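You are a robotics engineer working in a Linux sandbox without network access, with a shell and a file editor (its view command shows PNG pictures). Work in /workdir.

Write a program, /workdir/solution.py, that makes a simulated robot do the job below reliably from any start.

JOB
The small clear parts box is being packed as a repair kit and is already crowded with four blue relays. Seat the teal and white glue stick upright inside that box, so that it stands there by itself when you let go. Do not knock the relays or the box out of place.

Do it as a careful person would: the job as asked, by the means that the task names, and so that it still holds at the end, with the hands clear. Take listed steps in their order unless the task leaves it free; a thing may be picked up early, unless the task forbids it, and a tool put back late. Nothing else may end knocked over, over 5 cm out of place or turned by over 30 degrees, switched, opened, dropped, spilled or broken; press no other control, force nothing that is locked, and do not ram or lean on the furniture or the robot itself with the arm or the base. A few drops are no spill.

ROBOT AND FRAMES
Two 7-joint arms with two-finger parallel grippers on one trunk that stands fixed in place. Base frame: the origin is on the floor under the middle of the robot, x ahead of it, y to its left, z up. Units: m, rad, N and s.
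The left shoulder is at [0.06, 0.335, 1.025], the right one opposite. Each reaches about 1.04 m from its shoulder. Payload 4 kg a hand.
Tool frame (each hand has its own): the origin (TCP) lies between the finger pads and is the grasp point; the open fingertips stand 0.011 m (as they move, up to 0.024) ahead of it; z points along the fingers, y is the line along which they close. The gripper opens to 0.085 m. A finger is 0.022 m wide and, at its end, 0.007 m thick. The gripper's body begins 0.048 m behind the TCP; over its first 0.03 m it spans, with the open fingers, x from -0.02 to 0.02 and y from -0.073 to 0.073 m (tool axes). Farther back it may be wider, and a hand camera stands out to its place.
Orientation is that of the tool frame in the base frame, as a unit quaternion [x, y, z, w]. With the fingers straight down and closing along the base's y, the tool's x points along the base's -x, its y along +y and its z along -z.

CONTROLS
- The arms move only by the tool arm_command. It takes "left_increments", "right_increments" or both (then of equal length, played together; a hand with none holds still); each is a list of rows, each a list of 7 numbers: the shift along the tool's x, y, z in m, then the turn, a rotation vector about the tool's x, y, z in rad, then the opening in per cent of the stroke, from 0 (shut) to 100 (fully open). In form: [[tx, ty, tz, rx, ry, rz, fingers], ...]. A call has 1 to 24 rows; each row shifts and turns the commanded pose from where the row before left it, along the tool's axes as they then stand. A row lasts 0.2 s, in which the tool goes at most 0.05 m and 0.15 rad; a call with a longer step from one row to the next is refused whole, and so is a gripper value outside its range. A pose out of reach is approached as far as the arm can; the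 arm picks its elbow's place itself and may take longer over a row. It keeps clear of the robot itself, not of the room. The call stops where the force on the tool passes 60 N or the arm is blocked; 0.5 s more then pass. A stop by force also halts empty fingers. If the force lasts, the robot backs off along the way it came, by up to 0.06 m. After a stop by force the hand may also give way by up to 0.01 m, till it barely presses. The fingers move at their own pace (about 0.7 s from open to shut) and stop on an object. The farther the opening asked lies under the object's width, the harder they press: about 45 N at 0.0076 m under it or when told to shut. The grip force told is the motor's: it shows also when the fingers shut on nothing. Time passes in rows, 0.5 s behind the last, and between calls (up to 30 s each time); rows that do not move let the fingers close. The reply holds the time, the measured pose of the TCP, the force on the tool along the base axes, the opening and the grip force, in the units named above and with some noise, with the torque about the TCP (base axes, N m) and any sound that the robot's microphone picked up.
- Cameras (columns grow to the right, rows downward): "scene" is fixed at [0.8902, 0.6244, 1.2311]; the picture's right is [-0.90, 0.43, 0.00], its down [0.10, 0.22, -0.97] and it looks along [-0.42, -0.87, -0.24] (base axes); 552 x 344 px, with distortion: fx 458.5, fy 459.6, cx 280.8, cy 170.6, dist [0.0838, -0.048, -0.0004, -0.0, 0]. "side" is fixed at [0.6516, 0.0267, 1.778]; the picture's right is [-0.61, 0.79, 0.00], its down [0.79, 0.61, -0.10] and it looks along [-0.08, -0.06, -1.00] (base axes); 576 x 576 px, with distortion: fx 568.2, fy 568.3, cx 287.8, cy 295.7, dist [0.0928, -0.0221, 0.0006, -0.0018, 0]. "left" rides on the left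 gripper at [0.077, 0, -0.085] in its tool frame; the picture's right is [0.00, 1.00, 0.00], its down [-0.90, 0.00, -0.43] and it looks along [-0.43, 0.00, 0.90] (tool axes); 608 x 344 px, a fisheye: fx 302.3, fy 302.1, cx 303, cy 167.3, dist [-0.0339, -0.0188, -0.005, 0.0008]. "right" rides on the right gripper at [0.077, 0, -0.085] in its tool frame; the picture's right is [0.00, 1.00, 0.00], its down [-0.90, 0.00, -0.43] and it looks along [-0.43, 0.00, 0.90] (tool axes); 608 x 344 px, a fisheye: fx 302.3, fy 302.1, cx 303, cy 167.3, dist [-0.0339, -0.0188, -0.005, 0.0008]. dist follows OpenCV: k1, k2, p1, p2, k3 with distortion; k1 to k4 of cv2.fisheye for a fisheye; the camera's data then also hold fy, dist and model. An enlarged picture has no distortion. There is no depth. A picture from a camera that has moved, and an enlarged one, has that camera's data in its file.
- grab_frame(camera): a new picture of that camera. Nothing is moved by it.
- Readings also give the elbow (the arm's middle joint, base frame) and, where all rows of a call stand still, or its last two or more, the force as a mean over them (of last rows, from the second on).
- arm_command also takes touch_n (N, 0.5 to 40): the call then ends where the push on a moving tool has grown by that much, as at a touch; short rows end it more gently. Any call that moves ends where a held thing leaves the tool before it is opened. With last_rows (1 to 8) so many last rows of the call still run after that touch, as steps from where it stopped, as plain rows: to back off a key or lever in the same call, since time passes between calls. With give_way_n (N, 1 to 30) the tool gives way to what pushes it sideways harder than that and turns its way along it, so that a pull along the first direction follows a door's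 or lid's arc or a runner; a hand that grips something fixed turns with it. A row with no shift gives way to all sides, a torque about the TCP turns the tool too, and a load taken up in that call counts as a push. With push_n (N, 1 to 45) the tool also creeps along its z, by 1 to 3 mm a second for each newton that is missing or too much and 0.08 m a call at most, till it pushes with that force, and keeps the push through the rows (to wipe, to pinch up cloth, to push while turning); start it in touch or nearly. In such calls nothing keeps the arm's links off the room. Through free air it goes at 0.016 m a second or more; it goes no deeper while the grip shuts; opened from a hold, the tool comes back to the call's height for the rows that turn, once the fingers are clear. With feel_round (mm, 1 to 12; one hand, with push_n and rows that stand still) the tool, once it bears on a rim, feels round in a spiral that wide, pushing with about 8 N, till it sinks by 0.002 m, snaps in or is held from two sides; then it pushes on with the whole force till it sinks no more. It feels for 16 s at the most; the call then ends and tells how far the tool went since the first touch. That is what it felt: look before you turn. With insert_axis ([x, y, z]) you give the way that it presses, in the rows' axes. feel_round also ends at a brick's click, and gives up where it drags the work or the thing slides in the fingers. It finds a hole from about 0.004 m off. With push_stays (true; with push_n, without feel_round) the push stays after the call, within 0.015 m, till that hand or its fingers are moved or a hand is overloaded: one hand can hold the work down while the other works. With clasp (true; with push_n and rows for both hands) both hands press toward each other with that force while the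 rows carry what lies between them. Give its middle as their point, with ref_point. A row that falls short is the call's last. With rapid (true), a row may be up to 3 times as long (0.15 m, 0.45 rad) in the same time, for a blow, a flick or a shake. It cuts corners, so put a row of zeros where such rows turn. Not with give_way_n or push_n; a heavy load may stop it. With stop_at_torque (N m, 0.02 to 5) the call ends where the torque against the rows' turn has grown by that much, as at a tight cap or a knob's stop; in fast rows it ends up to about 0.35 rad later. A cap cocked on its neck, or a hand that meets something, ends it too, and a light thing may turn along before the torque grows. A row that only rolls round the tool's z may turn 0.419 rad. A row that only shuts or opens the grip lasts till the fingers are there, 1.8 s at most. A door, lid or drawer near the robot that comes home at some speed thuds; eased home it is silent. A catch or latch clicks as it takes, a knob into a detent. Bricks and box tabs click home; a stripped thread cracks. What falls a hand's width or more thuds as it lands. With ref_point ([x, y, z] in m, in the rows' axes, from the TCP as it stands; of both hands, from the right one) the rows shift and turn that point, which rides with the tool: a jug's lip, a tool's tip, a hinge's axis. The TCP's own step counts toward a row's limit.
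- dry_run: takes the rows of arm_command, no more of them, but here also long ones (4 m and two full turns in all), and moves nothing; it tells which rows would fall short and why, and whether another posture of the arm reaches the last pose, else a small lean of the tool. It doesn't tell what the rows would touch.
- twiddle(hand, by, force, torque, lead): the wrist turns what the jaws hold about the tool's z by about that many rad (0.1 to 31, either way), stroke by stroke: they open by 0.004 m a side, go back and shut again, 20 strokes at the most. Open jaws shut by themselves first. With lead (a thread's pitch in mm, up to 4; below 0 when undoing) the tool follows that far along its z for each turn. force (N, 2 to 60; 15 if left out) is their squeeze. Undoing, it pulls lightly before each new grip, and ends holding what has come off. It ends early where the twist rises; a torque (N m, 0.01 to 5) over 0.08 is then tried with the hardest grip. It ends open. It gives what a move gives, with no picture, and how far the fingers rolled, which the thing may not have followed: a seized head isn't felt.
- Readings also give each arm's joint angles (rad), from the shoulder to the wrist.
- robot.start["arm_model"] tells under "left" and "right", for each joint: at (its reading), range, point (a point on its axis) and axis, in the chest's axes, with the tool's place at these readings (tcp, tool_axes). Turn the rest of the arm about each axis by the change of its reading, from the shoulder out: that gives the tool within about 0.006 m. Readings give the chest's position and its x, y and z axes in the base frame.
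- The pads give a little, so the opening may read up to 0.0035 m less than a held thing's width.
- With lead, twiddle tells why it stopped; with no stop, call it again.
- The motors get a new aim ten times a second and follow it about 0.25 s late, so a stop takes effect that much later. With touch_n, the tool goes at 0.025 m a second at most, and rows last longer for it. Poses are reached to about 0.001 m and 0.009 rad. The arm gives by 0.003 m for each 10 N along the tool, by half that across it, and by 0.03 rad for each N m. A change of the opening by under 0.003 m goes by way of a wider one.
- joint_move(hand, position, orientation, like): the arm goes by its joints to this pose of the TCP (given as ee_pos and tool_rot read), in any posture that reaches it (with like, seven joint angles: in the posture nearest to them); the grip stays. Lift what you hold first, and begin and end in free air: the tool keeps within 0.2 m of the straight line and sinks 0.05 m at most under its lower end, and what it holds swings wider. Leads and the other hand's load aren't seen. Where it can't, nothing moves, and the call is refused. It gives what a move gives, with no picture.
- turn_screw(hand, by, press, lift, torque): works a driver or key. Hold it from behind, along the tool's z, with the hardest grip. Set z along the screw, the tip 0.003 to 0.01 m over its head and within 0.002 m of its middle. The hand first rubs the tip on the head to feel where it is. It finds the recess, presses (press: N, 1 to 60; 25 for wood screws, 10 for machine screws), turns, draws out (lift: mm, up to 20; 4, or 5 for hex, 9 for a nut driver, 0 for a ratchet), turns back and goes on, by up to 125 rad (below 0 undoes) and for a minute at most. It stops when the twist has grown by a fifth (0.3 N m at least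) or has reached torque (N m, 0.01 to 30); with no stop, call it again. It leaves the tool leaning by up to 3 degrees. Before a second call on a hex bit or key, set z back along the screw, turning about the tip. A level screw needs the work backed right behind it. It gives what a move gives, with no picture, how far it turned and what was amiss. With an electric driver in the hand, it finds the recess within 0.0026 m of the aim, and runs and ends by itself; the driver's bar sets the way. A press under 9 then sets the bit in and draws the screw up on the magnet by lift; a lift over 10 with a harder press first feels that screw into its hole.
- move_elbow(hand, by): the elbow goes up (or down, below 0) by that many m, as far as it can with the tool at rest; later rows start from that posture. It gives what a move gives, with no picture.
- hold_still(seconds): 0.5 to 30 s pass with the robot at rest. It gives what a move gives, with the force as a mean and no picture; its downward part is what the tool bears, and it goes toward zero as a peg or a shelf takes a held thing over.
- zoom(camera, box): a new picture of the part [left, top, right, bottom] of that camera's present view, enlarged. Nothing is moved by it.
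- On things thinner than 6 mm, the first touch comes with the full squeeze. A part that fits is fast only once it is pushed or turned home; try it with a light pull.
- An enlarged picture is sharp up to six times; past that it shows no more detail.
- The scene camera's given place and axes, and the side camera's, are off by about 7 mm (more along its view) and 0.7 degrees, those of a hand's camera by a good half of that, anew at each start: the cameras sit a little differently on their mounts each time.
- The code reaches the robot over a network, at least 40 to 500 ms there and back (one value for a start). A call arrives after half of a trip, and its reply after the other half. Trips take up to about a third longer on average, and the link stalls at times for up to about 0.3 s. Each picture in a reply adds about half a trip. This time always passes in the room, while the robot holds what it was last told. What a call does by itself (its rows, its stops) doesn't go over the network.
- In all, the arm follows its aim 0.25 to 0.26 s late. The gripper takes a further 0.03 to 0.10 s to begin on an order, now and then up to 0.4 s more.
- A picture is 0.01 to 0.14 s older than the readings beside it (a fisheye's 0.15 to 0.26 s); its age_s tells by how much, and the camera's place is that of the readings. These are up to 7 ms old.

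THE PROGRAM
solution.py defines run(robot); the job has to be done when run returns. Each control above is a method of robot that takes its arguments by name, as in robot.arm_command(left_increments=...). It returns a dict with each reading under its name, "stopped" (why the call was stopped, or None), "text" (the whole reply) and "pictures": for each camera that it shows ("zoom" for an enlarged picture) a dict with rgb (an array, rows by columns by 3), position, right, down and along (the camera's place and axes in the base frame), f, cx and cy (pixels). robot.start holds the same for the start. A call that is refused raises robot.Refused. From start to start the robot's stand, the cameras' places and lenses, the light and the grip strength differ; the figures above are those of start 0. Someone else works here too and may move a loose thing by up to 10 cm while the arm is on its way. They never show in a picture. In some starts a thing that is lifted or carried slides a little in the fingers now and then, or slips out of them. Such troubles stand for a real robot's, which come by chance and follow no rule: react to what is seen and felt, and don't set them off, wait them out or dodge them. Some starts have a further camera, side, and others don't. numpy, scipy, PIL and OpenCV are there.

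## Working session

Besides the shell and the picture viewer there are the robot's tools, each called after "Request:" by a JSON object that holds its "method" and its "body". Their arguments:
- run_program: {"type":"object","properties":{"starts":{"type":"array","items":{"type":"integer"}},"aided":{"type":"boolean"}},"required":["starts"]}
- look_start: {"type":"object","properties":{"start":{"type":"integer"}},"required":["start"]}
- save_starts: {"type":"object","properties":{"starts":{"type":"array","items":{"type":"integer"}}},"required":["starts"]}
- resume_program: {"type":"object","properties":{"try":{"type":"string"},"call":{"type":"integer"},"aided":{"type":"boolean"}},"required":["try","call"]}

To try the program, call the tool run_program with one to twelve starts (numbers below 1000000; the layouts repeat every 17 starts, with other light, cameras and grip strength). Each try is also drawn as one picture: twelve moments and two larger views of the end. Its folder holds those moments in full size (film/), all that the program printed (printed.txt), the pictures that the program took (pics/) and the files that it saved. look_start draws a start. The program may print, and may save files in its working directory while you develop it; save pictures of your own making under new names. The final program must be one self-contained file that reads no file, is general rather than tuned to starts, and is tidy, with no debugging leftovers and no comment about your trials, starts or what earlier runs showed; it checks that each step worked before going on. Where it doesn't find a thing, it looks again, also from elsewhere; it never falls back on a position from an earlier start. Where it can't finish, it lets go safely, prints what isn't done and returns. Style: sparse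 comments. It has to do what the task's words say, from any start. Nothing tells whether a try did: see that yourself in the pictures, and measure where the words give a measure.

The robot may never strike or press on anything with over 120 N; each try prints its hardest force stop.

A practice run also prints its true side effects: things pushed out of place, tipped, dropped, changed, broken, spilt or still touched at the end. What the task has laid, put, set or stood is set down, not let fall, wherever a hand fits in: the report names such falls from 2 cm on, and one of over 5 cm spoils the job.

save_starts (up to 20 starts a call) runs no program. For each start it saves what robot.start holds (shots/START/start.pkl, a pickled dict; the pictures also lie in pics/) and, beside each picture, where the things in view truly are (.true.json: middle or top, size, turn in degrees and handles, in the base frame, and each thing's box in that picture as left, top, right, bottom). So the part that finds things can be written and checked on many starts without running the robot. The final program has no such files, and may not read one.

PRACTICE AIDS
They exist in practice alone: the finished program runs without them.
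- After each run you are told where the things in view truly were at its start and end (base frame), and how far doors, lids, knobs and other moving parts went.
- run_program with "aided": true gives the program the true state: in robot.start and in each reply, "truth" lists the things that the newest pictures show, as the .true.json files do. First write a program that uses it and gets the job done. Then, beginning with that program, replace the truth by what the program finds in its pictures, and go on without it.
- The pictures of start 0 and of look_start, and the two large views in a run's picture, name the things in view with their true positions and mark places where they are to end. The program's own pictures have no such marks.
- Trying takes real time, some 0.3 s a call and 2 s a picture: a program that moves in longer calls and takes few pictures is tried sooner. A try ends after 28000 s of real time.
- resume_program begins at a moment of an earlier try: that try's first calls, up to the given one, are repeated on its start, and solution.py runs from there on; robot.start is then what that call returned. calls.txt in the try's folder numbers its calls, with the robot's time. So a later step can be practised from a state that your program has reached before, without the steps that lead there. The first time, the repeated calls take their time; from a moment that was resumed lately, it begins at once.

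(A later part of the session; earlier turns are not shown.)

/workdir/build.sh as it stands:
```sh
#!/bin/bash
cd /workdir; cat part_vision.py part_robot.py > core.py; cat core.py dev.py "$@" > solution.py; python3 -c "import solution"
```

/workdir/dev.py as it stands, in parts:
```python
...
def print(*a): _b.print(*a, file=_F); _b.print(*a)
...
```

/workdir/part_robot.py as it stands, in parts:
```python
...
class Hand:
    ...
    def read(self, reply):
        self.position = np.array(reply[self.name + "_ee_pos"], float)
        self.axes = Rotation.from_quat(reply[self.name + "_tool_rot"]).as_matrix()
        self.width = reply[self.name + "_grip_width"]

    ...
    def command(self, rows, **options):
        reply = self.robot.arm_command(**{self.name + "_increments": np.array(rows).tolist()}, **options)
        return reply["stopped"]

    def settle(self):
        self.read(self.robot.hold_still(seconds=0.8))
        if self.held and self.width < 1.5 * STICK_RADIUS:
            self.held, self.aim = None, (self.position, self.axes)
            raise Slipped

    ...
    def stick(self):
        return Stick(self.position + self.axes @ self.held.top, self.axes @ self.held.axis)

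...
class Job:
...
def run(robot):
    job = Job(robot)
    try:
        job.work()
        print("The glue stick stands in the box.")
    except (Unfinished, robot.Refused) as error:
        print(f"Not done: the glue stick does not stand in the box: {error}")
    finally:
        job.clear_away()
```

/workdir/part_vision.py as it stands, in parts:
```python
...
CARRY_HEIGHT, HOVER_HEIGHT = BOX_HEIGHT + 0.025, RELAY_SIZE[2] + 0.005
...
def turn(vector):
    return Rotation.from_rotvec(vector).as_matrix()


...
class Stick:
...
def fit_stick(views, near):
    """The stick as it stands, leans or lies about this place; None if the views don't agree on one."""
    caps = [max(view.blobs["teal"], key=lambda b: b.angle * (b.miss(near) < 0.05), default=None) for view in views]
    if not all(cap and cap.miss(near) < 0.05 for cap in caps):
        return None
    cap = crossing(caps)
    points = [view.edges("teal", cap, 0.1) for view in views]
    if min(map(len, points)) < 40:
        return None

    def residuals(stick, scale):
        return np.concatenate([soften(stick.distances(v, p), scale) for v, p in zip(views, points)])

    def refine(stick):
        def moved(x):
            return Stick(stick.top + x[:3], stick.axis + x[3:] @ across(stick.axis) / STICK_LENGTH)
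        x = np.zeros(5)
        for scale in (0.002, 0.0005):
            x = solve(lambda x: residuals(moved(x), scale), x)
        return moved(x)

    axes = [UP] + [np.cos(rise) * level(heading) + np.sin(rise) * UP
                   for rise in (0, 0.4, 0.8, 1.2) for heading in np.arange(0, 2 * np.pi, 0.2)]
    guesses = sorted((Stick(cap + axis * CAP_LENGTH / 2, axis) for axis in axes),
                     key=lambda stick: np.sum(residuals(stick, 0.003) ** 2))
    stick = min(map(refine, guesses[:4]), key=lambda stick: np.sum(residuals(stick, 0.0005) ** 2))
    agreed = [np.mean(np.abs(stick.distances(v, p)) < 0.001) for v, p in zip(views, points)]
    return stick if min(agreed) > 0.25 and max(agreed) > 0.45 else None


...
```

Request:
{"method": "run_program", "body": {"starts": [1,5,6,7,8,9], "aided": true}}

```text
start 1: the program ran to its end; ended at 358 s after 239 calls; force stops 0; side effects: none; picture: runs/014_start1/film.png
truly, at the start (base frame, m): glue stick middle [0.75, 0.02, 0.908], turned -90.0 degrees; clear parts box middle [0.87, -0.005, 0.885], turned -70.0 degrees
truly, at the end (base frame, m): glue stick middle [0.874, -0.008, 0.91], turned 34.0 degrees; clear parts box middle [0.868, -0.003, 0.885], turned -72.0 degrees; fn key middle [0.8, -0.211, 0.876], slid to -0.0 (shut 0.0, open 0.001); left ctrl key middle [0.807, -0.228, 0.876], slid to -0.0 (shut 0.0, open 0.001); left alt key middle [0.815, -0.246, 0.876], slid to -0.0 (shut 0.0, open 0.001); left shift key middle [0.821, -0.215, 0.876], slid to -0.0 (shut 0.0, open 0.001); menu key middle [0.823, -0.266, 0.876], slid to -0.0 (shut 0.0, open 0.001); z key middle [0.833, -0.243, 0.876], slid to -0.0 (shut 0.0, open 0.001); caps key middle [0.835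, -0.204, 0.876], slid to -0.0 (shut 0.0, open 0.001); x key middle [0.84, -0.261, 0.876], slid to -0.0 (shut 0.0, open 0.001); a key middle [0.845, -0.228, 0.876], slid to -0.0 (shut 0.0, open 0.001); tab key middle [0.85, -0.195, 0.876], slid to -0.0 (shut 0.0, open 0.001); s key middle [0.853, -0.245, 0.876], slid to -0.0 (shut 0.0, open 0.001); c key middle [0.848, -0.278, 0.876], slid to -0.0 (shut 0.0, open 0.001); q key middle [0.859, -0.217, 0.876], slid to -0.0 (shut 0.0, open 0.001); d key middle [0.86, -0.263, 0.876], slid to -0.0 (shut 0.0, open 0.001)
truly, parts that move: fn key slides from 0 (shut) to 1 (open) mm: -0 at the start, -0 to -0 on the way, -0 at the end; left ctrl key slides from 0 (shut) to 1 (open) mm: -0 at the start, -0 to -0 on the way, -0 at the end; left alt key slides from 0 (shut) to 1 (open) mm: -0 at the start, -0 to -0 on the way, -0 at the end; left shift key slides from 0 (shut) to 1 (open) mm: -0 at the start, -0 to -0 on the way, -0 at the end; menu key slides from 0 (shut) to 1 (open) mm: -0 at the start, -0 to -0 on the way, -0 at the end; z key slides from 0 (shut) to 1 (open) mm: -0 at the start, -0 to -0 on the way, -0 at the end; caps key slides from 0 (shut) to 1 (open) mm: -0 at the start, -0 to -0 on the way, -0 at the end; x key slides from 0 (shut) to 1 (open) mm: -0 at the start, -0 to -0 on the way, -0 at the end
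The glue stick stands in the box.

start 5: the program ran to its end; ended at 458 s after 240 calls; force stops 0; side effects: none; picture: runs/014_start5/film.png
truly, at the start (base frame, m): glue stick middle [0.7, 0.02, 0.908], turned -90.0 degrees; clear parts box middle [0.82, -0.005, 0.885], turned -70.0 degrees; fn key middle [0.75, -0.211, 0.876], slid to -0.0 (shut 0.0, open 0.001); left ctrl key middle [0.757, -0.229, 0.876], slid to -0.0 (shut 0.0, open 0.001); left shift key middle [0.771, -0.215, 0.876], slid to -0.0 (shut 0.0, open 0.001); left alt key middle [0.765, -0.246, 0.876], slid to -0.0 (shut 0.0, open 0.001); caps key middle [0.785, -0.204, 0.876], slid to -0.0 (shut 0.0, open 0.001); menu key middle [0.773, -0.266, 0.876], slid to -0.0 (shut 0.0, open 0.001); z key middle [0.783, -0.244, 0.876], slid to -0.0 (shut 0.0, open 0.001); tab key middle [0.8, -0.195, 0.876], slid to -0.0 (shut 0.0, open 0.001)
truly, at the end (base frame, m): glue stick middle [0.819, -0.002, 0.91], turned 20.0 degrees; clear parts box middle [0.819, -0.005, 0.885], turned -70.0 degrees; fn key middle [0.75, -0.211, 0.876], slid to -0.0 (shut 0.0, open 0.001); left ctrl key middle [0.757, -0.229, 0.876], slid to -0.0 (shut 0.0, open 0.001); left alt key middle [0.765, -0.246, 0.876], slid to -0.0 (shut 0.0, open 0.001); left shift key middle [0.771, -0.215, 0.876], slid to -0.0 (shut 0.0, open 0.001); menu key middle [0.773, -0.266, 0.876], slid to -0.0 (shut 0.0, open 0.001); z key middle [0.783, -0.244, 0.876], slid to -0.0 (shut 0.0, open 0.001); caps key middle [0.785, -0.204, 0.876], slid to -0.0 (shut 0.0, open 0.001); x key middle [0.79, -0.261, 0.876], slid to -0.0 (shut 0.0, open 0.001); a key middle [0.795, -0.228, 0.876], slid to -0.0 (shut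 0.0, open 0.001); tab key middle [0.8, -0.195, 0.876], slid to -0.0 (shut 0.0, open 0.001); s key middle [0.802, -0.245, 0.876], slid to -0.0 (shut 0.0, open 0.001); c key middle [0.798, -0.278, 0.876], slid to -0.0 (shut 0.0, open 0.001); q key middle [0.809, -0.217, 0.876], slid to -0.0 (shut 0.0, open 0.001); d key middle [0.81, -0.263, 0.876], slid to -0.0 (shut 0.0, open 0.001)
truly, parts that move: fn key slides from 0 (shut) to 1 (open) mm: -0 at the start, -0 to -0 on the way, -0 at the end; left ctrl key slides from 0 (shut) to 1 (open) mm: -0 at the start, -0 to -0 on the way, -0 at the end; left shift key slides from 0 (shut) to 1 (open) mm: -0 at the start, -0 to -0 on the way, -0 at the end; left alt key slides from 0 (shut) to 1 (open) mm: -0 at the start, -0 to -0 on the way, -0 at the end; caps key slides from 0 (shut) to 1 (open) mm: -0 at the start, -0 to -0 on the way, -0 at the end; menu key slides from 0 (shut) to 1 (open) mm: -0 at the start, -0 to -0 on the way, -0 at the end; z key slides from 0 (shut) to 1 (open) mm: -0 at the start, -0 to -0 on the way, -0 at the end; tab key slides from 0 (shut) to 1 (open) mm: -0 at the start, -0 to -0 on the way, -0 at the end
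The glue stick stands in the box.

start 6: the program ran to its end; ended at 581 s after 390 calls; force stops 0; side effects: none; picture: runs/014_start6/film.png
truly, at the start (base frame, m): glue stick middle [0.65, 0.02, 0.908], turned -90.0 degrees; clear parts box middle [0.77, -0.005, 0.885], turned -70.0 degrees; fn key middle [0.7, -0.211, 0.876], slid to -0.0 (shut 0.0, open 0.001); left ctrl key middle [0.707, -0.229, 0.876], slid to -0.0 (shut 0.0, open 0.001); left shift key middle [0.721, -0.215, 0.876], slid to -0.0 (shut 0.0, open 0.001); left alt key middle [0.715, -0.246, 0.876], slid to -0.0 (shut 0.0, open 0.001); caps key middle [0.735, -0.204, 0.876], slid to -0.0 (shut 0.0, open 0.001); menu key middle [0.723, -0.266, 0.876], slid to -0.0 (shut 0.0, open 0.001); z key middle [0.733, -0.244, 0.876], slid to -0.0 (shut 0.0, open 0.001); a key middle [0.745, -0.228, 0.876], slid to -0.0 (shut 0.0, open 0.001); tab key middle [0.75, -0.195, 0.876], slid to -0.0 (shut 0.0, open 0.001); x key middle [0.74, -0.261, 0.876], slid to -0.0 (shut 0.0, open 0.001); s key middle [0.752, -0.245, 0.876], slid to -0.0 (shut 0.0, open 0.001); q key middle [0.759, -0.217, 0.876], slid to -0.0 (shut 0.0, open 0.001); backtick key middle [0.764, -0.184, 0.876], slid to -0.0 (shut 0.0, open 0.001); c key middle [0.748, -0.278, 0.876], slid to -0.0 (shut 0.0, open 0.001)
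truly, at the end (base frame, m): glue stick middle [0.768, -0.004, 0.91], turned -152.0 degrees; clear parts box middle [0.77, -0.005, 0.885], turned -70.0 degrees; fn key middle [0.7, -0.211, 0.876], slid to -0.0 (shut 0.0, open 0.001); left ctrl key middle [0.707, -0.229, 0.876], slid to -0.0 (shut 0.0, open 0.001); left alt key middle [0.715, -0.246, 0.876], slid to -0.0 (shut 0.0, open 0.001); left shift key middle [0.721, -0.215, 0.876], slid to -0.0 (shut 0.0, open 0.001); menu key middle [0.723, -0.266, 0.876], slid to -0.0 (shut 0.0, open 0.001); z key middle [0.733, -0.244, 0.876], slid to -0.0 (shut 0.0, open 0.001); caps key middle [0.735, -0.204, 0.876], slid to -0.0 (shut 0.0, open 0.001); a key middle [0.745, -0.228, 0.876], slid to -0.0 (shut 0.0, open 0.001); x key middle [0.74, -0.261, 0.876], slid to -0.0 (shut 0.0, open 0.001); tab key middle [0.75, -0.195, 0.876], slid to -0.0 (shut 0.0, open 0.001); s key middle [0.752, -0.245, 0.876], slid to -0.0 (shut 0.0, open 0.001); q key middle [0.759, -0.217, 0.876], slid to -0.0 (shut 0.0, open 0.001); c key middle [0.748, -0.278, 0.876], slid to -0.0 (shut 0.0, open 0.001); d key middle [0.76, -0.263, 0.876], slid to -0.0 (shut 0.0, open 0.001)
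truly, parts that move: fn key slides from 0 (shut) to 1 (open) mm: -0 at the start, -0 to -0 on the way, -0 at the end; left ctrl key slides from 0 (shut) to 1 (open) mm: -0 at the start, -0 to -0 on the way, -0 at the end; left shift key slides from 0 (shut) to 1 (open) mm: -0 at the start, -0 to -0 on the way, -0 at the end; left alt key slides from 0 (shut) to 1 (open) mm: -0 at the start, -0 to -0 on the way, -0 at the end; caps key slides from 0 (shut) to 1 (open) mm: -0 at the start, -0 to -0 on the way, -0 at the end; menu key slides from 0 (shut) to 1 (open) mm: -0 at the start, -0 to -0 on the way, -0 at the end; z key slides from 0 (shut) to 1 (open) mm: -0 at the start, -0 to -0 on the way, -0 at the end; a key slides from 0 (shut) to 1 (open) mm: -0 at the start, -0 to -0 on the way, -0 at the end
The glue stick stands in the box.

start 7: the program ran to its end; ended at 351 s after 241 calls; force stops 0; side effects: none; picture: runs/014_start7/film.png
truly, at the start (base frame, m): glue stick middle [0.75, 0.02, 0.908], turned -90.0 degrees; clear parts box middle [0.87, -0.005, 0.885], turned -70.0 degrees
truly, at the end (base frame, m): glue stick middle [0.868, -0.004, 0.91], turned -172.0 degrees; clear parts box middle [0.87, -0.005, 0.885], turned -70.0 degrees; fn key middle [0.8, -0.211, 0.876], slid to -0.0 (shut 0.0, open 0.001); left ctrl key middle [0.807, -0.228, 0.876], slid to -0.0 (shut 0.0, open 0.001); left alt key middle [0.815, -0.246, 0.876], slid to -0.0 (shut 0.0, open 0.001); left shift key middle [0.821, -0.215, 0.876], slid to -0.0 (shut 0.0, open 0.001); menu key middle [0.823, -0.266, 0.876], slid to -0.0 (shut 0.0, open 0.001); z key middle [0.833, -0.243, 0.876], slid to -0.0 (shut 0.0, open 0.001); caps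 key middle [0.835, -0.204, 0.876], slid to -0.0 (shut 0.0, open 0.001); x key middle [0.84, -0.261, 0.876], slid to -0.0 (shut 0.0, open 0.001); a key middle [0.845, -0.228, 0.876], slid to -0.0 (shut 0.0, open 0.001); tab key middle [0.85, -0.195, 0.876], slid to -0.0 (shut 0.0, open 0.001); s key middle [0.853, -0.245, 0.876], slid to -0.0 (shut 0.0, open 0.001); c key middle [0.848, -0.278, 0.876], slid to -0.0 (shut 0.0, open 0.001); q key middle [0.859, -0.217, 0.876], slid to -0.0 (shut 0.0, open 0.001); d key middle [0.86, -0.263, 0.876], slid to -0.0 (shut 0.0, open 0.001)
truly, parts that move: fn key slides from 0 (shut) to 1 (open) mm: -0 at the start, -0 to -0 on the way, -0 at the end; left ctrl key slides from 0 (shut) to 1 (open) mm: -0 at the start, -0 to -0 on the way, -0 at the end; left alt key slides from 0 (shut) to 1 (open) mm: -0 at the start, -0 to -0 on the way, -0 at the end; left shift key slides from 0 (shut) to 1 (open) mm: -0 at the start, -0 to -0 on the way, -0 at the end; menu key slides from 0 (shut) to 1 (open) mm: -0 at the start, -0 to -0 on the way, -0 at the end; z key slides from 0 (shut) to 1 (open) mm: -0 at the start, -0 to -0 on the way, -0 at the end; caps key slides from 0 (shut) to 1 (open) mm: -0 at the start, -0 to -0 on the way, -0 at the end; x key slides from 0 (shut) to 1 (open) mm: -0 at the start, -0 to -0 on the way, -0 at the end
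The glue stick stands in the box.

start 8: the program ran to its end; ended at 361 s after 250 calls; force stops 0; side effects: none; picture: runs/014_start8/film.png
truly, at the start (base frame, m): glue stick middle [0.7, 0.02, 0.908], turned -90.0 degrees; clear parts box middle [0.82, -0.005, 0.885], turned -70.0 degrees; fn key middle [0.75, -0.211, 0.876], slid to -0.0 (shut 0.0, open 0.001)
truly, at the end (base frame, m): glue stick middle [0.818, -0.004, 0.91], turned -112.0 degrees; clear parts box middle [0.819, -0.005, 0.885], turned -70.0 degrees; fn key middle [0.75, -0.211, 0.876], slid to -0.0 (shut 0.0, open 0.001); left ctrl key middle [0.757, -0.229, 0.876], slid to -0.0 (shut 0.0, open 0.001); left alt key middle [0.765, -0.246, 0.876], slid to -0.0 (shut 0.0, open 0.001); left shift key middle [0.771, -0.215, 0.876], slid to -0.0 (shut 0.0, open 0.001); menu key middle [0.773, -0.266, 0.876], slid to -0.0 (shut 0.0, open 0.001); z key middle [0.783, -0.244, 0.876], slid to -0.0 (shut 0.0, open 0.001); caps key middle [0.785, -0.204, 0.876], slid to -0.0 (shut 0.0, open 0.001); x key middle [0.79, -0.261, 0.876], slid to -0.0 (shut 0.0, open 0.001); a key middle [0.795, -0.228, 0.876], slid to -0.0 (shut 0.0, open 0.001); tab key middle [0.8, -0.195, 0.876], slid to -0.0 (shut 0.0, open 0.001); s key middle [0.802, -0.245, 0.876], slid to -0.0 (shut 0.0, open 0.001); c key middle [0.798, -0.278, 0.876], slid to -0.0 (shut 0.0, open 0.001); q key middle [0.809, -0.217, 0.876], slid to -0.0 (shut 0.0, open 0.001); d key middle [0.81, -0.263, 0.876], slid to -0.0 (shut 0.0, open 0.001)
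truly, parts that move: fn key slides from 0 (shut) to 1 (open) mm: -0 at the start, -0 to -0 on the way, -0 at the end; left ctrl key slides from 0 (shut) to 1 (open) mm: -0 at the start, -0 to -0 on the way, -0 at the end; left alt key slides from 0 (shut) to 1 (open) mm: -0 at the start, -0 to -0 on the way, -0 at the end; left shift key slides from 0 (shut) to 1 (open) mm: -0 at the start, -0 to -0 on the way, -0 at the end; menu key slides from 0 (shut) to 1 (open) mm: -0 at the start, -0 to -0 on the way, -0 at the end; z key slides from 0 (shut) to 1 (open) mm: -0 at the start, -0 to -0 on the way, -0 at the end; caps key slides from 0 (shut) to 1 (open) mm: -0 at the start, -0 to -0 on the way, -0 at the end; x key slides from 0 (shut) to 1 (open) mm: -0 at the start, -0 to -0 on the way, -0 at the end
The glue stick stands in the box.

start 9: the program ran to its end; ended at 449 s after 252 calls; force stops 0; side effects: none; picture: runs/014_start9/film.png
truly, at the start (base frame, m): glue stick middle [0.65, 0.02, 0.908], turned -90.0 degrees; clear parts box middle [0.77, -0.005, 0.885], turned -70.0 degrees; fn key middle [0.7, -0.211, 0.876], slid to -0.0 (shut 0.0, open 0.001); left ctrl key middle [0.707, -0.229, 0.876], slid to -0.0 (shut 0.0, open 0.001); left shift key middle [0.721, -0.215, 0.876], slid to -0.0 (shut 0.0, open 0.001); left alt key middle [0.715, -0.246, 0.876], slid to -0.0 (shut 0.0, open 0.001); blue relay middle [0.746, 0.002, 0.869], turned -90.0 degrees; caps key middle [0.735, -0.204, 0.876], slid to -0.0 (shut 0.0, open 0.001); menu key middle [0.723, -0.266, 0.876], slid to -0.0 (shut 0.0, open 0.001); z key middle [0.733, -0.244, 0.876], slid to -0.0 (shut 0.0, open 0.001); a key middle [0.745, -0.228, 0.876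], slid to -0.0 (shut 0.0, open 0.001); tab key middle [0.75, -0.195, 0.876], slid to -0.0 (shut 0.0, open 0.001); blue relay middle [0.756, -0.026, 0.869], turned -53.0 degrees; x key middle [0.74, -0.261, 0.876], slid to -0.0 (shut 0.0, open 0.001); blue relay middle [0.783, 0.015, 0.869], turned -16.0 degrees; s key middle [0.752, -0.245, 0.876], slid to -0.0 (shut 0.0, open 0.001)
truly, at the end (base frame, m): glue stick middle [0.768, -0.003, 0.91], turned -33.0 degrees; clear parts box middle [0.77, -0.005, 0.885], turned -70.0 degrees; fn key middle [0.7, -0.211, 0.876], slid to -0.0 (shut 0.0, open 0.001); left ctrl key middle [0.707, -0.229, 0.876], slid to -0.0 (shut 0.0, open 0.001); left alt key middle [0.715, -0.246, 0.876], slid to -0.0 (shut 0.0, open 0.001); left shift key middle [0.721, -0.215, 0.876], slid to -0.0 (shut 0.0, open 0.001); menu key middle [0.723, -0.266, 0.876], slid to -0.0 (shut 0.0, open 0.001); z key middle [0.733, -0.244, 0.876], slid to -0.0 (shut 0.0, open 0.001); caps key middle [0.735, -0.204, 0.876], slid to -0.0 (shut 0.0, open 0.001); a key middle [0.745, -0.228, 0.876], slid to -0.0 (shut 0.0, open 0.001); x key middle [0.74, -0.261, 0.876], slid to -0.0 (shut 0.0, open 0.001); tab key middle [0.75, -0.195, 0.876], slid to -0.0 (shut 0.0, open 0.001); s key middle [0.752, -0.245, 0.876], slid to -0.0 (shut 0.0, open 0.001); q key middle [0.759, -0.217, 0.876], slid to -0.0 (shut 0.0, open 0.001); c key middle [0.748, -0.278, 0.876], slid to -0.0 (shut 0.0, open 0.001); d key middle [0.76, -0.263, 0.876], slid to -0.0 (shut 0.0, open 0.001)
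truly, parts that move: fn key slides from 0 (shut) to 1 (open) mm: -0 at the start, -0 to -0 on the way, -0 at the end; left ctrl key slides from 0 (shut) to 1 (open) mm: -0 at the start, -0 to -0 on the way, -0 at the end; left shift key slides from 0 (shut) to 1 (open) mm: -0 at the start, -0 to -0 on the way, -0 at the end; left alt key slides from 0 (shut) to 1 (open) mm: -0 at the start, -0 to -0 on the way, -0 at the end; caps key slides from 0 (shut) to 1 (open) mm: -0 at the start, -0 to -0 on the way, -0 at the end; menu key slides from 0 (shut) to 1 (open) mm: -0 at the start, -0 to -0 on the way, -0 at the end; z key slides from 0 (shut) to 1 (open) mm: -0 at the start, -0 to -0 on the way, -0 at the end; a key slides from 0 (shut) to 1 (open) mm: -0 at the start, -0 to -0 on the way, -0 at the end
The glue stick stands in the box.
```

```bash
cd /workdir && for n in 1 5 6 7 8 9; do echo "== $n"; sed -n '/^FAULT/,$p' runs/014_start$n/dev.txt | grep -E "^(FAULT|GRIPS|FINISH|PICK False|ATTEMPT|INSERT|WIDEST|SURVEY False|IS_SHOWN False|FIT_STICK None|MEASURE False)|REFUSED|left the tool|thud" | cut -c1-140; done
```

```text
== 1
FAULT drop box Stick(foot=[0.8767 0.0032 0.9046] axis=[-0.005 -0.001  1.   ])
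GRIPS 1951 cost 1.91 left pos [0.8084, 0.0183, 0.9362] z [0.3879, -0.1886, -0.9022] lean 0.50 clearance 0.0029
FINISH short left by [ 1.3 -0.3  9.9]
ATTEMPT False
WIDEST_GAP [[0.8738, -0.0082, 0.8614], 0.019422866378298428]
FINISH short right by [1.1 0.1 6.2]
INSERT True
ATTEMPT True
== 5
FAULT drop table Stick(foot=[ 0.7273 -0.0493  0.8711] axis=[-0.323  0.021  0.946])
GRIPS 1590 cost 1.32 right pos [0.6619, -0.0531, 0.8865] z [0.4149, -0.0988, -0.9045] lean 1.10 clearance -0.0003
  joint_move REFUSED it found no way there; nothing moved
FINISH short right by [-1.3  0.8 10.7]
ATTEMPT False
WIDEST_GAP [[0.8176, -0.0044, 0.8632], 0.014875339555583855]
FINISH short right by [1.3 0.9 4.6]
INSERT True
ATTEMPT True
== 6
FAULT drop table Stick(foot=[ 0.687  -0.0347  0.8714] axis=[-0.2   -0.26   0.945])
GRIPS 20527 cost 1.02 left pos [0.6006, 0.0015, 0.9148] z [-0.1133, -0.244, -0.9631] lean 1.00 clearance 0.0263
IS_SHOWN False 16 of 320
PICK False
ATTEMPT False
FINISH short left by [  1.7  -0.6 -41.4]
GRIPS 20792 cost 1.02 left pos [0.601, 0.0019, 0.9157] z [-0.1255, -0.252, -0.9595] lean 1.00 clearance 0.0271
IS_SHOWN False 15 of 318
PICK False
ATTEMPT False
FINISH short left by [  1.1   0.3 -44.8]
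GRIPS 20877 cost 1.03 left pos [0.6009, 0.0019, 0.9157] z [-0.123, -0.2534, -0.9595] lean 1.00 clearance 0.0271
IS_SHOWN False 16 of 318
PICK False
ATTEMPT False
FINISH short left by [ -0.5  -0.6 -41.5]
GRIPS 14244 cost 0.90 right pos [0.6002, -0.0134, 0.8977] z [-0.0247, 0.0037, -0.9997] lean 1.10 clearance 0.0142
IS_SHOWN False 69 of 344
PICK False
ATTEMPT False
FINISH short right by [ -0.4  -1.7 -56.4]
FIT_STICK None
GRIPS 1358 cost 1.42 right pos [0.5962, -0.0305, 0.8841] z [0.4113, 0.4839, -0.7724] lean 0.90 clearance -0.0010
IS_SHOWN False 0 of 74
PICK False
ATTEMPT False
GRIPS 1663 cost 1.32 right pos [0.624, -0.0735, 0.8863] z [0.286, 0.336, -0.8974] lean 1.10 clearance 0.0004
  joint_move REFUSED it found no way there; nothing moved
  joint_move REFUSED it found no way there; nothing moved
FINISH short right by [ 0.8  1.3 11.7]
ATTEMPT False
WIDEST_GAP [[0.768, -0.0036, 0.8615], 0.01482796114504591]
FINISH short right by [0.8 0.4 6.5]
INSERT True
ATTEMPT True
== 7
FAULT drop table Stick(foot=[ 0.7807 -0.0199  0.8719] axis=[0.242 0.22  0.945])
GRIPS 411 cost 2.29 left pos [0.716, 0.0513, 0.884] z [0.0723, -0.0156, -0.9973] lean 1.60 clearance -0.0007
  joint_move REFUSED it found no way there; nothing moved
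  joint_move REFUSED it found no way there; nothing moved
FINISH short left by [ 0.6 -1.7 11.1]
ATTEMPT False
WIDEST_GAP [[0.8676, -0.0036, 0.8618], 0.014848390405065439]
FINISH short right by [-0.1  0.   5.4]
INSERT True
ATTEMPT True
== 8
FAULT drop table Stick(foot=[ 0.7205 -0.0325  0.8742] axis=[-0.086 -0.308  0.947])
FIT_STICK None
FIT_STICK None
GRIPS 1103 cost 1.52 right pos [0.6393, -0.0515, 0.8839] z [0.4523, 0.5624, -0.6922] lean 0.80 clearance -0.0010
FINISH short right by [-0.1 -1.3 -0.4]
FINISH short right by [-0.6  1.1 11.6]
ATTEMPT False
WIDEST_GAP [[0.8182, -0.0044, 0.8626], 0.014985298169536358]
FINISH short right by [-0.4 -0.6  5.2]
INSERT True
ATTEMPT True
== 9
FAULT drop table Stick(foot=[ 0.6917 -0.0281  0.8737] axis=[-0.186  0.26   0.948])
FIT_STICK None
FIT_STICK None
GRIPS 1954 cost 1.32 right pos [0.6167, -0.0216, 0.8871] z [0.3742, -0.2293, -0.8985] lean 1.10 clearance 0.0003
FINISH short right by [ -0.7   0.3 -39.7]
  joint_move REFUSED it found no way there; nothing moved
FINISH short right by [-1.   1.2 10.3]
ATTEMPT False
WIDEST_GAP [[0.7675, -0.0041, 0.8621], 0.014867295479113155]
FINISH short right by [ 0.1 -0.2  5.3]
INSERT True
ATTEMPT True
```

```bash
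cd /workdir && sed -n '/^FAULT/,$p' runs/014_start6/dev.txt | grep -E "^(FIT_STICK|SPOT|IS_SHOWN)|zoom" | cut -c1-150 | head -48; cat overlay.py
```

```text
SPOT [[0.594, -0.0222, 0.8852]]
  101 zoom right [('glue ', [0.618, -0.007, 0.872], 90), ('clear', [0.77, -0.005, 0.885], 0)]
  102 zoom left [('glue ', [0.618, -0.007, 0.872], 90), ('clear', [0.77, -0.005, 0.885], 0)]
FIT_STICK Stick(foot=[0.6454 0.0229 0.8538] axis=[-0.622 -0.32   0.715])
  109 zoom left [('glue ', [0.618, -0.007, 0.872], 90), ('clear', [0.77, -0.005, 0.885], 0)]
IS_SHOWN False 16 of 320
SPOT [[0.5943, -0.022, 0.8855]]
  128 zoom right [('glue ', [0.618, -0.007, 0.872], 90), ('clear', [0.77, -0.005, 0.885], 0)]
  129 zoom left [('glue ', [0.618, -0.007, 0.872], 90), ('clear', [0.77, -0.005, 0.885], 0)]
FIT_STICK Stick(foot=[0.6453 0.0224 0.854 ] axis=[-0.617 -0.308  0.725])
  136 zoom left [('glue ', [0.618, -0.007, 0.872], 90), ('clear', [0.77, -0.005, 0.885], 0)]
IS_SHOWN False 15 of 318
SPOT [[0.5942, -0.0221, 0.8854]]
  155 zoom right [('glue ', [0.618, -0.007, 0.872], 90), ('clear', [0.77, -0.005, 0.885], 0)]
  156 zoom left [('glue ', [0.618, -0.007, 0.872], 90), ('clear', [0.77, -0.005, 0.885], 0)]
FIT_STICK Stick(foot=[0.6454 0.0222 0.8542] axis=[-0.619 -0.306  0.723])
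  163 zoom left [('glue ', [0.618, -0.007, 0.872], 90), ('clear', [0.77, -0.005, 0.885], 0)]
IS_SHOWN False 16 of 318
SPOT [[0.594, -0.0222, 0.8852]]
  182 zoom right [('glue ', [0.618, -0.007, 0.872], 90), ('clear', [0.77, -0.005, 0.885], 0)]
  183 zoom left [('glue ', [0.618, -0.007, 0.872], 90), ('clear', [0.77, -0.005, 0.885], 0)]
FIT_STICK Stick(foot=[0.6498 0.0275 0.8551] axis=[-0.683 -0.56   0.469])
  190 zoom right [('glue ', [0.618, -0.007, 0.872], 90), ('clear', [0.77, -0.005, 0.885], 0)]
IS_SHOWN False 69 of 344
SPOT [[0.5941, -0.0221, 0.8853]]
  209 zoom right [('glue ', [0.618, -0.007, 0.872], 90), ('clear', [0.77, -0.005, 0.885], 0)]
  210 zoom left [('glue ', [0.618, -0.007, 0.872], 90), ('clear', [0.77, -0.005, 0.885], 0)]
FIT_STICK None
SPOT [[0.5947, -0.026, 0.8817], [0.6992, -0.6153, 0.8736]]
  219 zoom right [('glue ', [0.618, -0.007, 0.872], 90), ('clear', [0.77, -0.005, 0.885], 0)]
  220 zoom left [('glue ', [0.618, -0.007, 0.872], 90), ('clear', [0.77, -0.005, 0.885], 0)]
FIT_STICK Stick(foot=[0.6492 0.0291 0.8726] axis=[-0.667 -0.745 -0.017])
  227 zoom right [('glue ', [0.644, -0.052, 0.873], 90), ('clear', [0.77, -0.005, 0.885], 0)]
IS_SHOWN False 0 of 74
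SPOT [[0.6178, -0.0748, 0.8761]]
  246 zoom right [('glue ', [0.644, -0.052, 0.873], 90), ('clear', [0.77, -0.005, 0.885], 0)]
  247 zoom left [('glue ', [0.644, -0.052, 0.873], 90), ('clear', [0.77, -0.005, 0.885], 0)]
FIT_STICK Stick(foot=[ 0.6758 -0.0171  0.8717] axis=[-0.679 -0.734  0.014])
  254 zoom right [('glue ', [0.644, -0.052, 0.873], 90), ('clear', [0.77, -0.005, 0.885], 0)]
IS_SHOWN True 183 of 280
  257 zoom right [('glue ', [0.644, -0.052, 0.873], 90), ('clear', [0.77, -0.005, 0.885], 0)]
IS_SHOWN True 200 of 345
SPOT [[0.6477, 0.0252, 0.94]]
  295 zoom right [('glue ', [0.65, 0.022, 0.908], 0), ('clear', [0.77, -0.005, 0.885], 0)]
  296 zoom left [('glue ', [0.65, 0.022, 0.908], 0), ('clear', [0.77, -0.005, 0.885], 0)]
FIT_STICK Stick(foot=[0.6483 0.0211 0.8602] axis=[0.013 0.02  1.   ])
SPOT [[0.7666, -0.0023, 0.8768]]
  305 zoom right [('glue ', [0.65, 0.022, 0.908], 0), ('clear', [0.77, -0.005, 0.885], 0)]
import sys,pickle,numpy as np,cv2,core
def draw(pic,cam,size=440):
    v=core.View(pic,cam); im=np.ascontiguousarray(pic['rgb']).copy()
    for col,c in (('blue',(255,255,0)),('teal',(255,0,255))):
        for b in v.blobs[col]: cv2.polylines(im,[b.contour.astype(np.int32)],True,c,1)
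    h,w=im.shape[:2]; s=size/max(h,w); im=cv2.resize(im,(int(w*s),int(h*s)),interpolation=cv2.INTER_AREA)
    o=np.zeros((size,size,3),np.uint8); o[:im.shape[0],:im.shape[1]]=im; return o
if __name__=='__main__':
    st,log=pickle.load(open(sys.argv[1]+'/log.pkl','rb')); ims=[]
    for i in sys.argv[2:]:
        n,k,r=log[int(i)-1]; im=draw(list(r['pictures'].values())[0],k['camera']); cv2.putText(im,i+' '+k['camera'],(5,20),0,0.6,(255,0,0),2); ims.append(im)
    n=min(len(ims),3)
    while len(ims)%n: ims.append(ims[0]*0)
    cv2.imwrite('/tmp/o.jpg',np.vstack([np.hstack(ims[i:i+n]) for i in range(0,len(ims),n)])[...,::-1],[1,88])
```

```bash
cd /workdir && python3 overlay.py runs/014_start6 101 102 109 219 220 227; sed -n '/^  219 zoom/,/^  232/p' runs/014_start6/dev.txt | cut -c1-220
```

```text
  219 zoom right [('glue ', [0.618, -0.007, 0.872], 90), ('clear', [0.77, -0.005, 0.885], 0)]
  220 zoom left [('glue ', [0.618, -0.007, 0.872], 90), ('clear', [0.77, -0.005, 0.885], 0)]
FIT_STICK Stick(foot=[0.6492 0.0291 0.8726] axis=[-0.667 -0.745 -0.017])
IS_SEATED False foot [-118.4   32.9   10.9] cap [-170.2  -24.9    9.5] tilt 1.588
GRIPS 1358 cost 1.42 right pos [0.5962, -0.0305, 0.8841] z [0.4113, 0.4839, -0.7724] lean 0.90 clearance -0.0010
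  221 t=329.9 arm_command right [0.5996, -0.1293, 1.1445] w=0.044 j=[0.087, 0.208, -0.365, 1.527, 0.206, 0.78, -0.22]  
  223 t=336.7 joint_move right [0.6002, -0.2196, 1.1447] w=0.044 j=[0.789, 0.508, 1.433, 1.503, -1.185, 1.517, -1.658]  
  225 t=342.3 arm_command right [0.5708, -0.0578, 0.9303] w=0.044 j=[1.101, 0.784, 1.271, 1.955, -1.634, 1.112, -1.396]  
  227 zoom right [('glue ', [0.644, -0.052, 0.873], 90), ('clear', [0.77, -0.005, 0.885], 0)]
IS_SHOWN False 0 of 74
PICK False
ATTEMPT False
  228 t=347.5 arm_command right [0.5733, -0.0579, 1.1453] w=0.044 j=[1.239, 0.541, 1.541, 1.531, -1.176, 1.325, -1.948]  
  230 t=357.7 joint_move right [0.6001, -0.2206, 1.1448] w=0.044 j=[-0.564, 0.049, -0.693, 1.974, -0.745, 0.185, 0.859]  
  232 t=360.3 arm_command right [0.6001, -0.2203, 1.1448] w=0.0853 j=[-0.564, 0.049, -0.693, 1.976, -0.747, 0.185, 0.859]  
```

View /tmp/o.jpg

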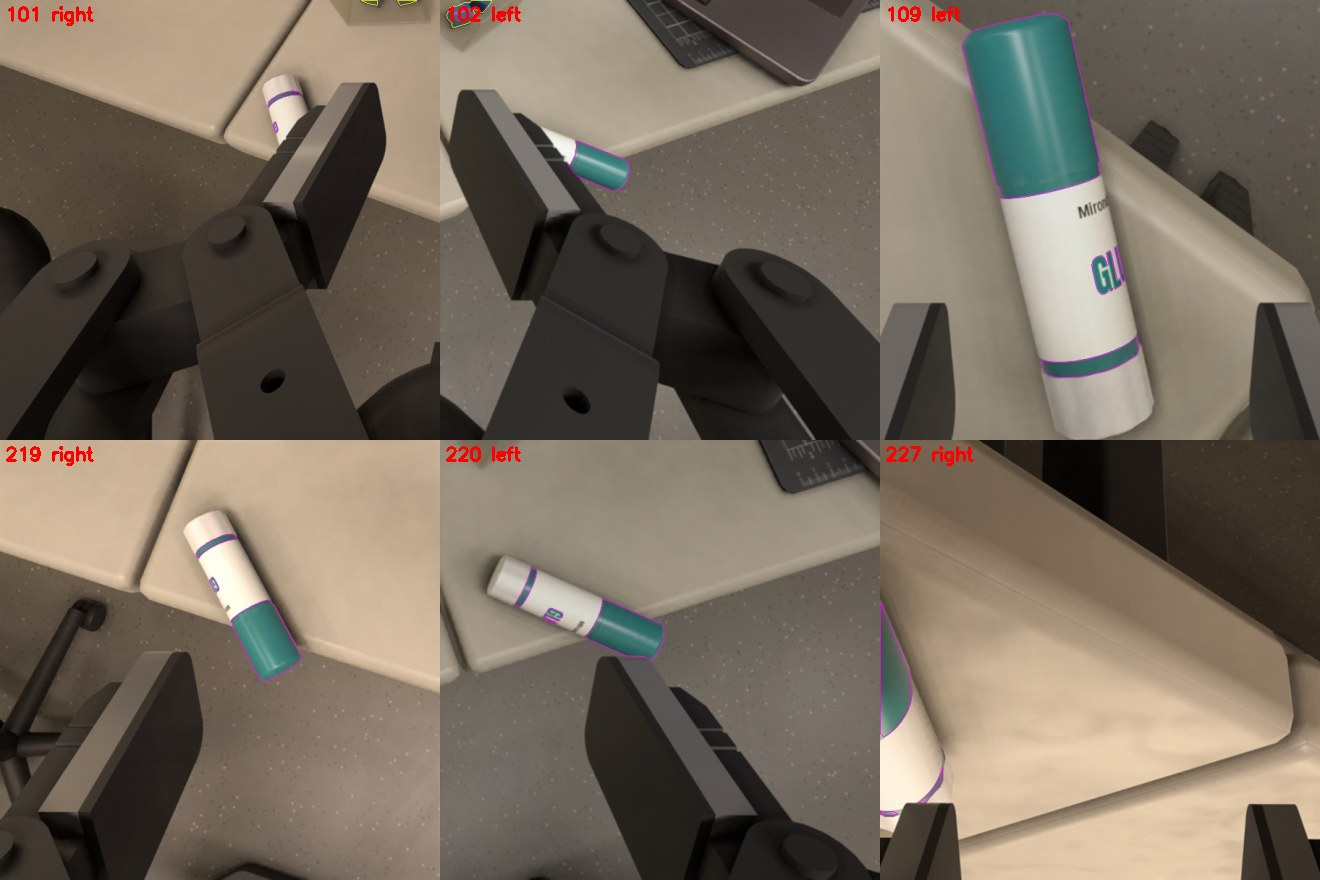

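```bash
cd /workdir && python3 - <<'E'
s=open('part_vision.py').read()
def rep(a,b):
    global s
    assert s.count(a)==1,(a,s.count(a))
    s=s.replace(a,b)
rep('''    return stick if min(agreed) > 0.25 and max(agreed) > 0.45 else None
''','''    return stick if min(agreed) > 0.25 and max(agreed) > 0.45 and all(map(stick.is_shown, views)) else None
''')
open('part_vision.py','w').write(s)
s=open('part_robot.py').read()
rep("except (Unfinished, robot.Refused) as error:\n        print(f\"Not done: the glue","except Exception as error:\n        print(f\"Not done: the glue")
open('part_robot.py','w').write(s)
E
cat > fault_misc.py <<'E'


# Practice only: one fault per run, picked by the order of the list and the start's readings.
import os as _os
def _kind(job):
    return _MAP[round(job.robot.start['right_ee_pos'][0], 4)]
_find_gap = Job.find_gap
def _bad_gap(self):
    _find_gap(self)
    k = _kind(self)
    if k[0] == 'box' and not getattr(self, 'done', 0):
        self.done = 1; d = np.array(k[1]); self.relays[:, :3] += d; self.gap = self.gap + d
        _F.write(f'FAULT box belief shifted {d}\n')
Job.find_gap = _bad_gap
_inspect = Job.inspect
def _bad_inspect(self, *a):
    s = _inspect(self, *a); k = _kind(self)
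    if k[0] == 'stick' and not getattr(self, 'done', 0):
        self.done = 1; _F.write(f'FAULT stick belief shifted {k[1]}\n'); return Stick(s.top + k[1], s.axis)
    return s
Job.inspect = _bad_inspect
_line_up = Job.line_up
def _bad_line_up(self, height, tol):
    k = _kind(self); hand = self.holder
    if k[0] == 'slide' and not getattr(self, 'done', 0) and height == k[2]:
        self.done = 1; _F.write(f'FAULT held belief {k[1]}\n')
        hand.held = Stick(hand.held.top + hand.held.axis * k[1][0], turn(np.array([0, k[1][1], 0])) @ hand.held.axis)
    r = _line_up(self, height, tol)
    if k[0] == 'drop' and not getattr(self, 'done', 0) and height == k[1]:
        self.done = 1; _line_up(self, height, 0.001); _F.write('FAULT drop\n')
        hand.command([[0, 0, 0, 0, 0, 0, 60]] * 5 + [[0, 0, -0.03, 0, 0, 0, 60]] * 2 + [[0, 0, 0, 0, 0, 0, 0]] * 5); hand.settle()
    return r
Job.line_up = _bad_line_up
E
python3 - <<'E'
import pickle,glob
kinds={10:"('box',[0.03,0.05,0])",11:"('box',[0.004,-0.003,0])",12:"('stick',[0.0,0.03,0])",13:"('slide',(0.012,0.15),HOVER_HEIGHT)",14:"('drop',CARRY_HEIGHT)",16:"('drop',CARRY_HEIGHT)",18:"('box',[-0.002,0.002,0])"}
out='_MAP = {'
for n,k in kinds.items():
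    f=glob.glob(f'/workdir/runs/*_start{n}/log.pkl')+glob.glob(f'/workdir/shots/{n}/start.pkl')
    s=pickle.load(open(f[0],'rb')); s=s[0] if isinstance(s,tuple) else s
    out+=f"{round(s['right_ee_pos'][0],4)}: {k}, "
open('/workdir/fault_misc.py','a').write(out+'}\n'); print(out)
E
./build.sh fault_misc.py
```

```text
_MAP = {0.4087: ('box',[0.03,0.05,0]), 0.4063: ('box',[0.004,-0.003,0]), 0.3503: ('stick',[0.0,0.03,0]), 0.4061: ('slide',(0.012,0.15),HOVER_HEIGHT), 0.4081: ('drop',CARRY_HEIGHT), 0.4115: ('drop',CARRY_HEIGHT), 0.3562: ('box',[-0.002,0.002,0]), 
```

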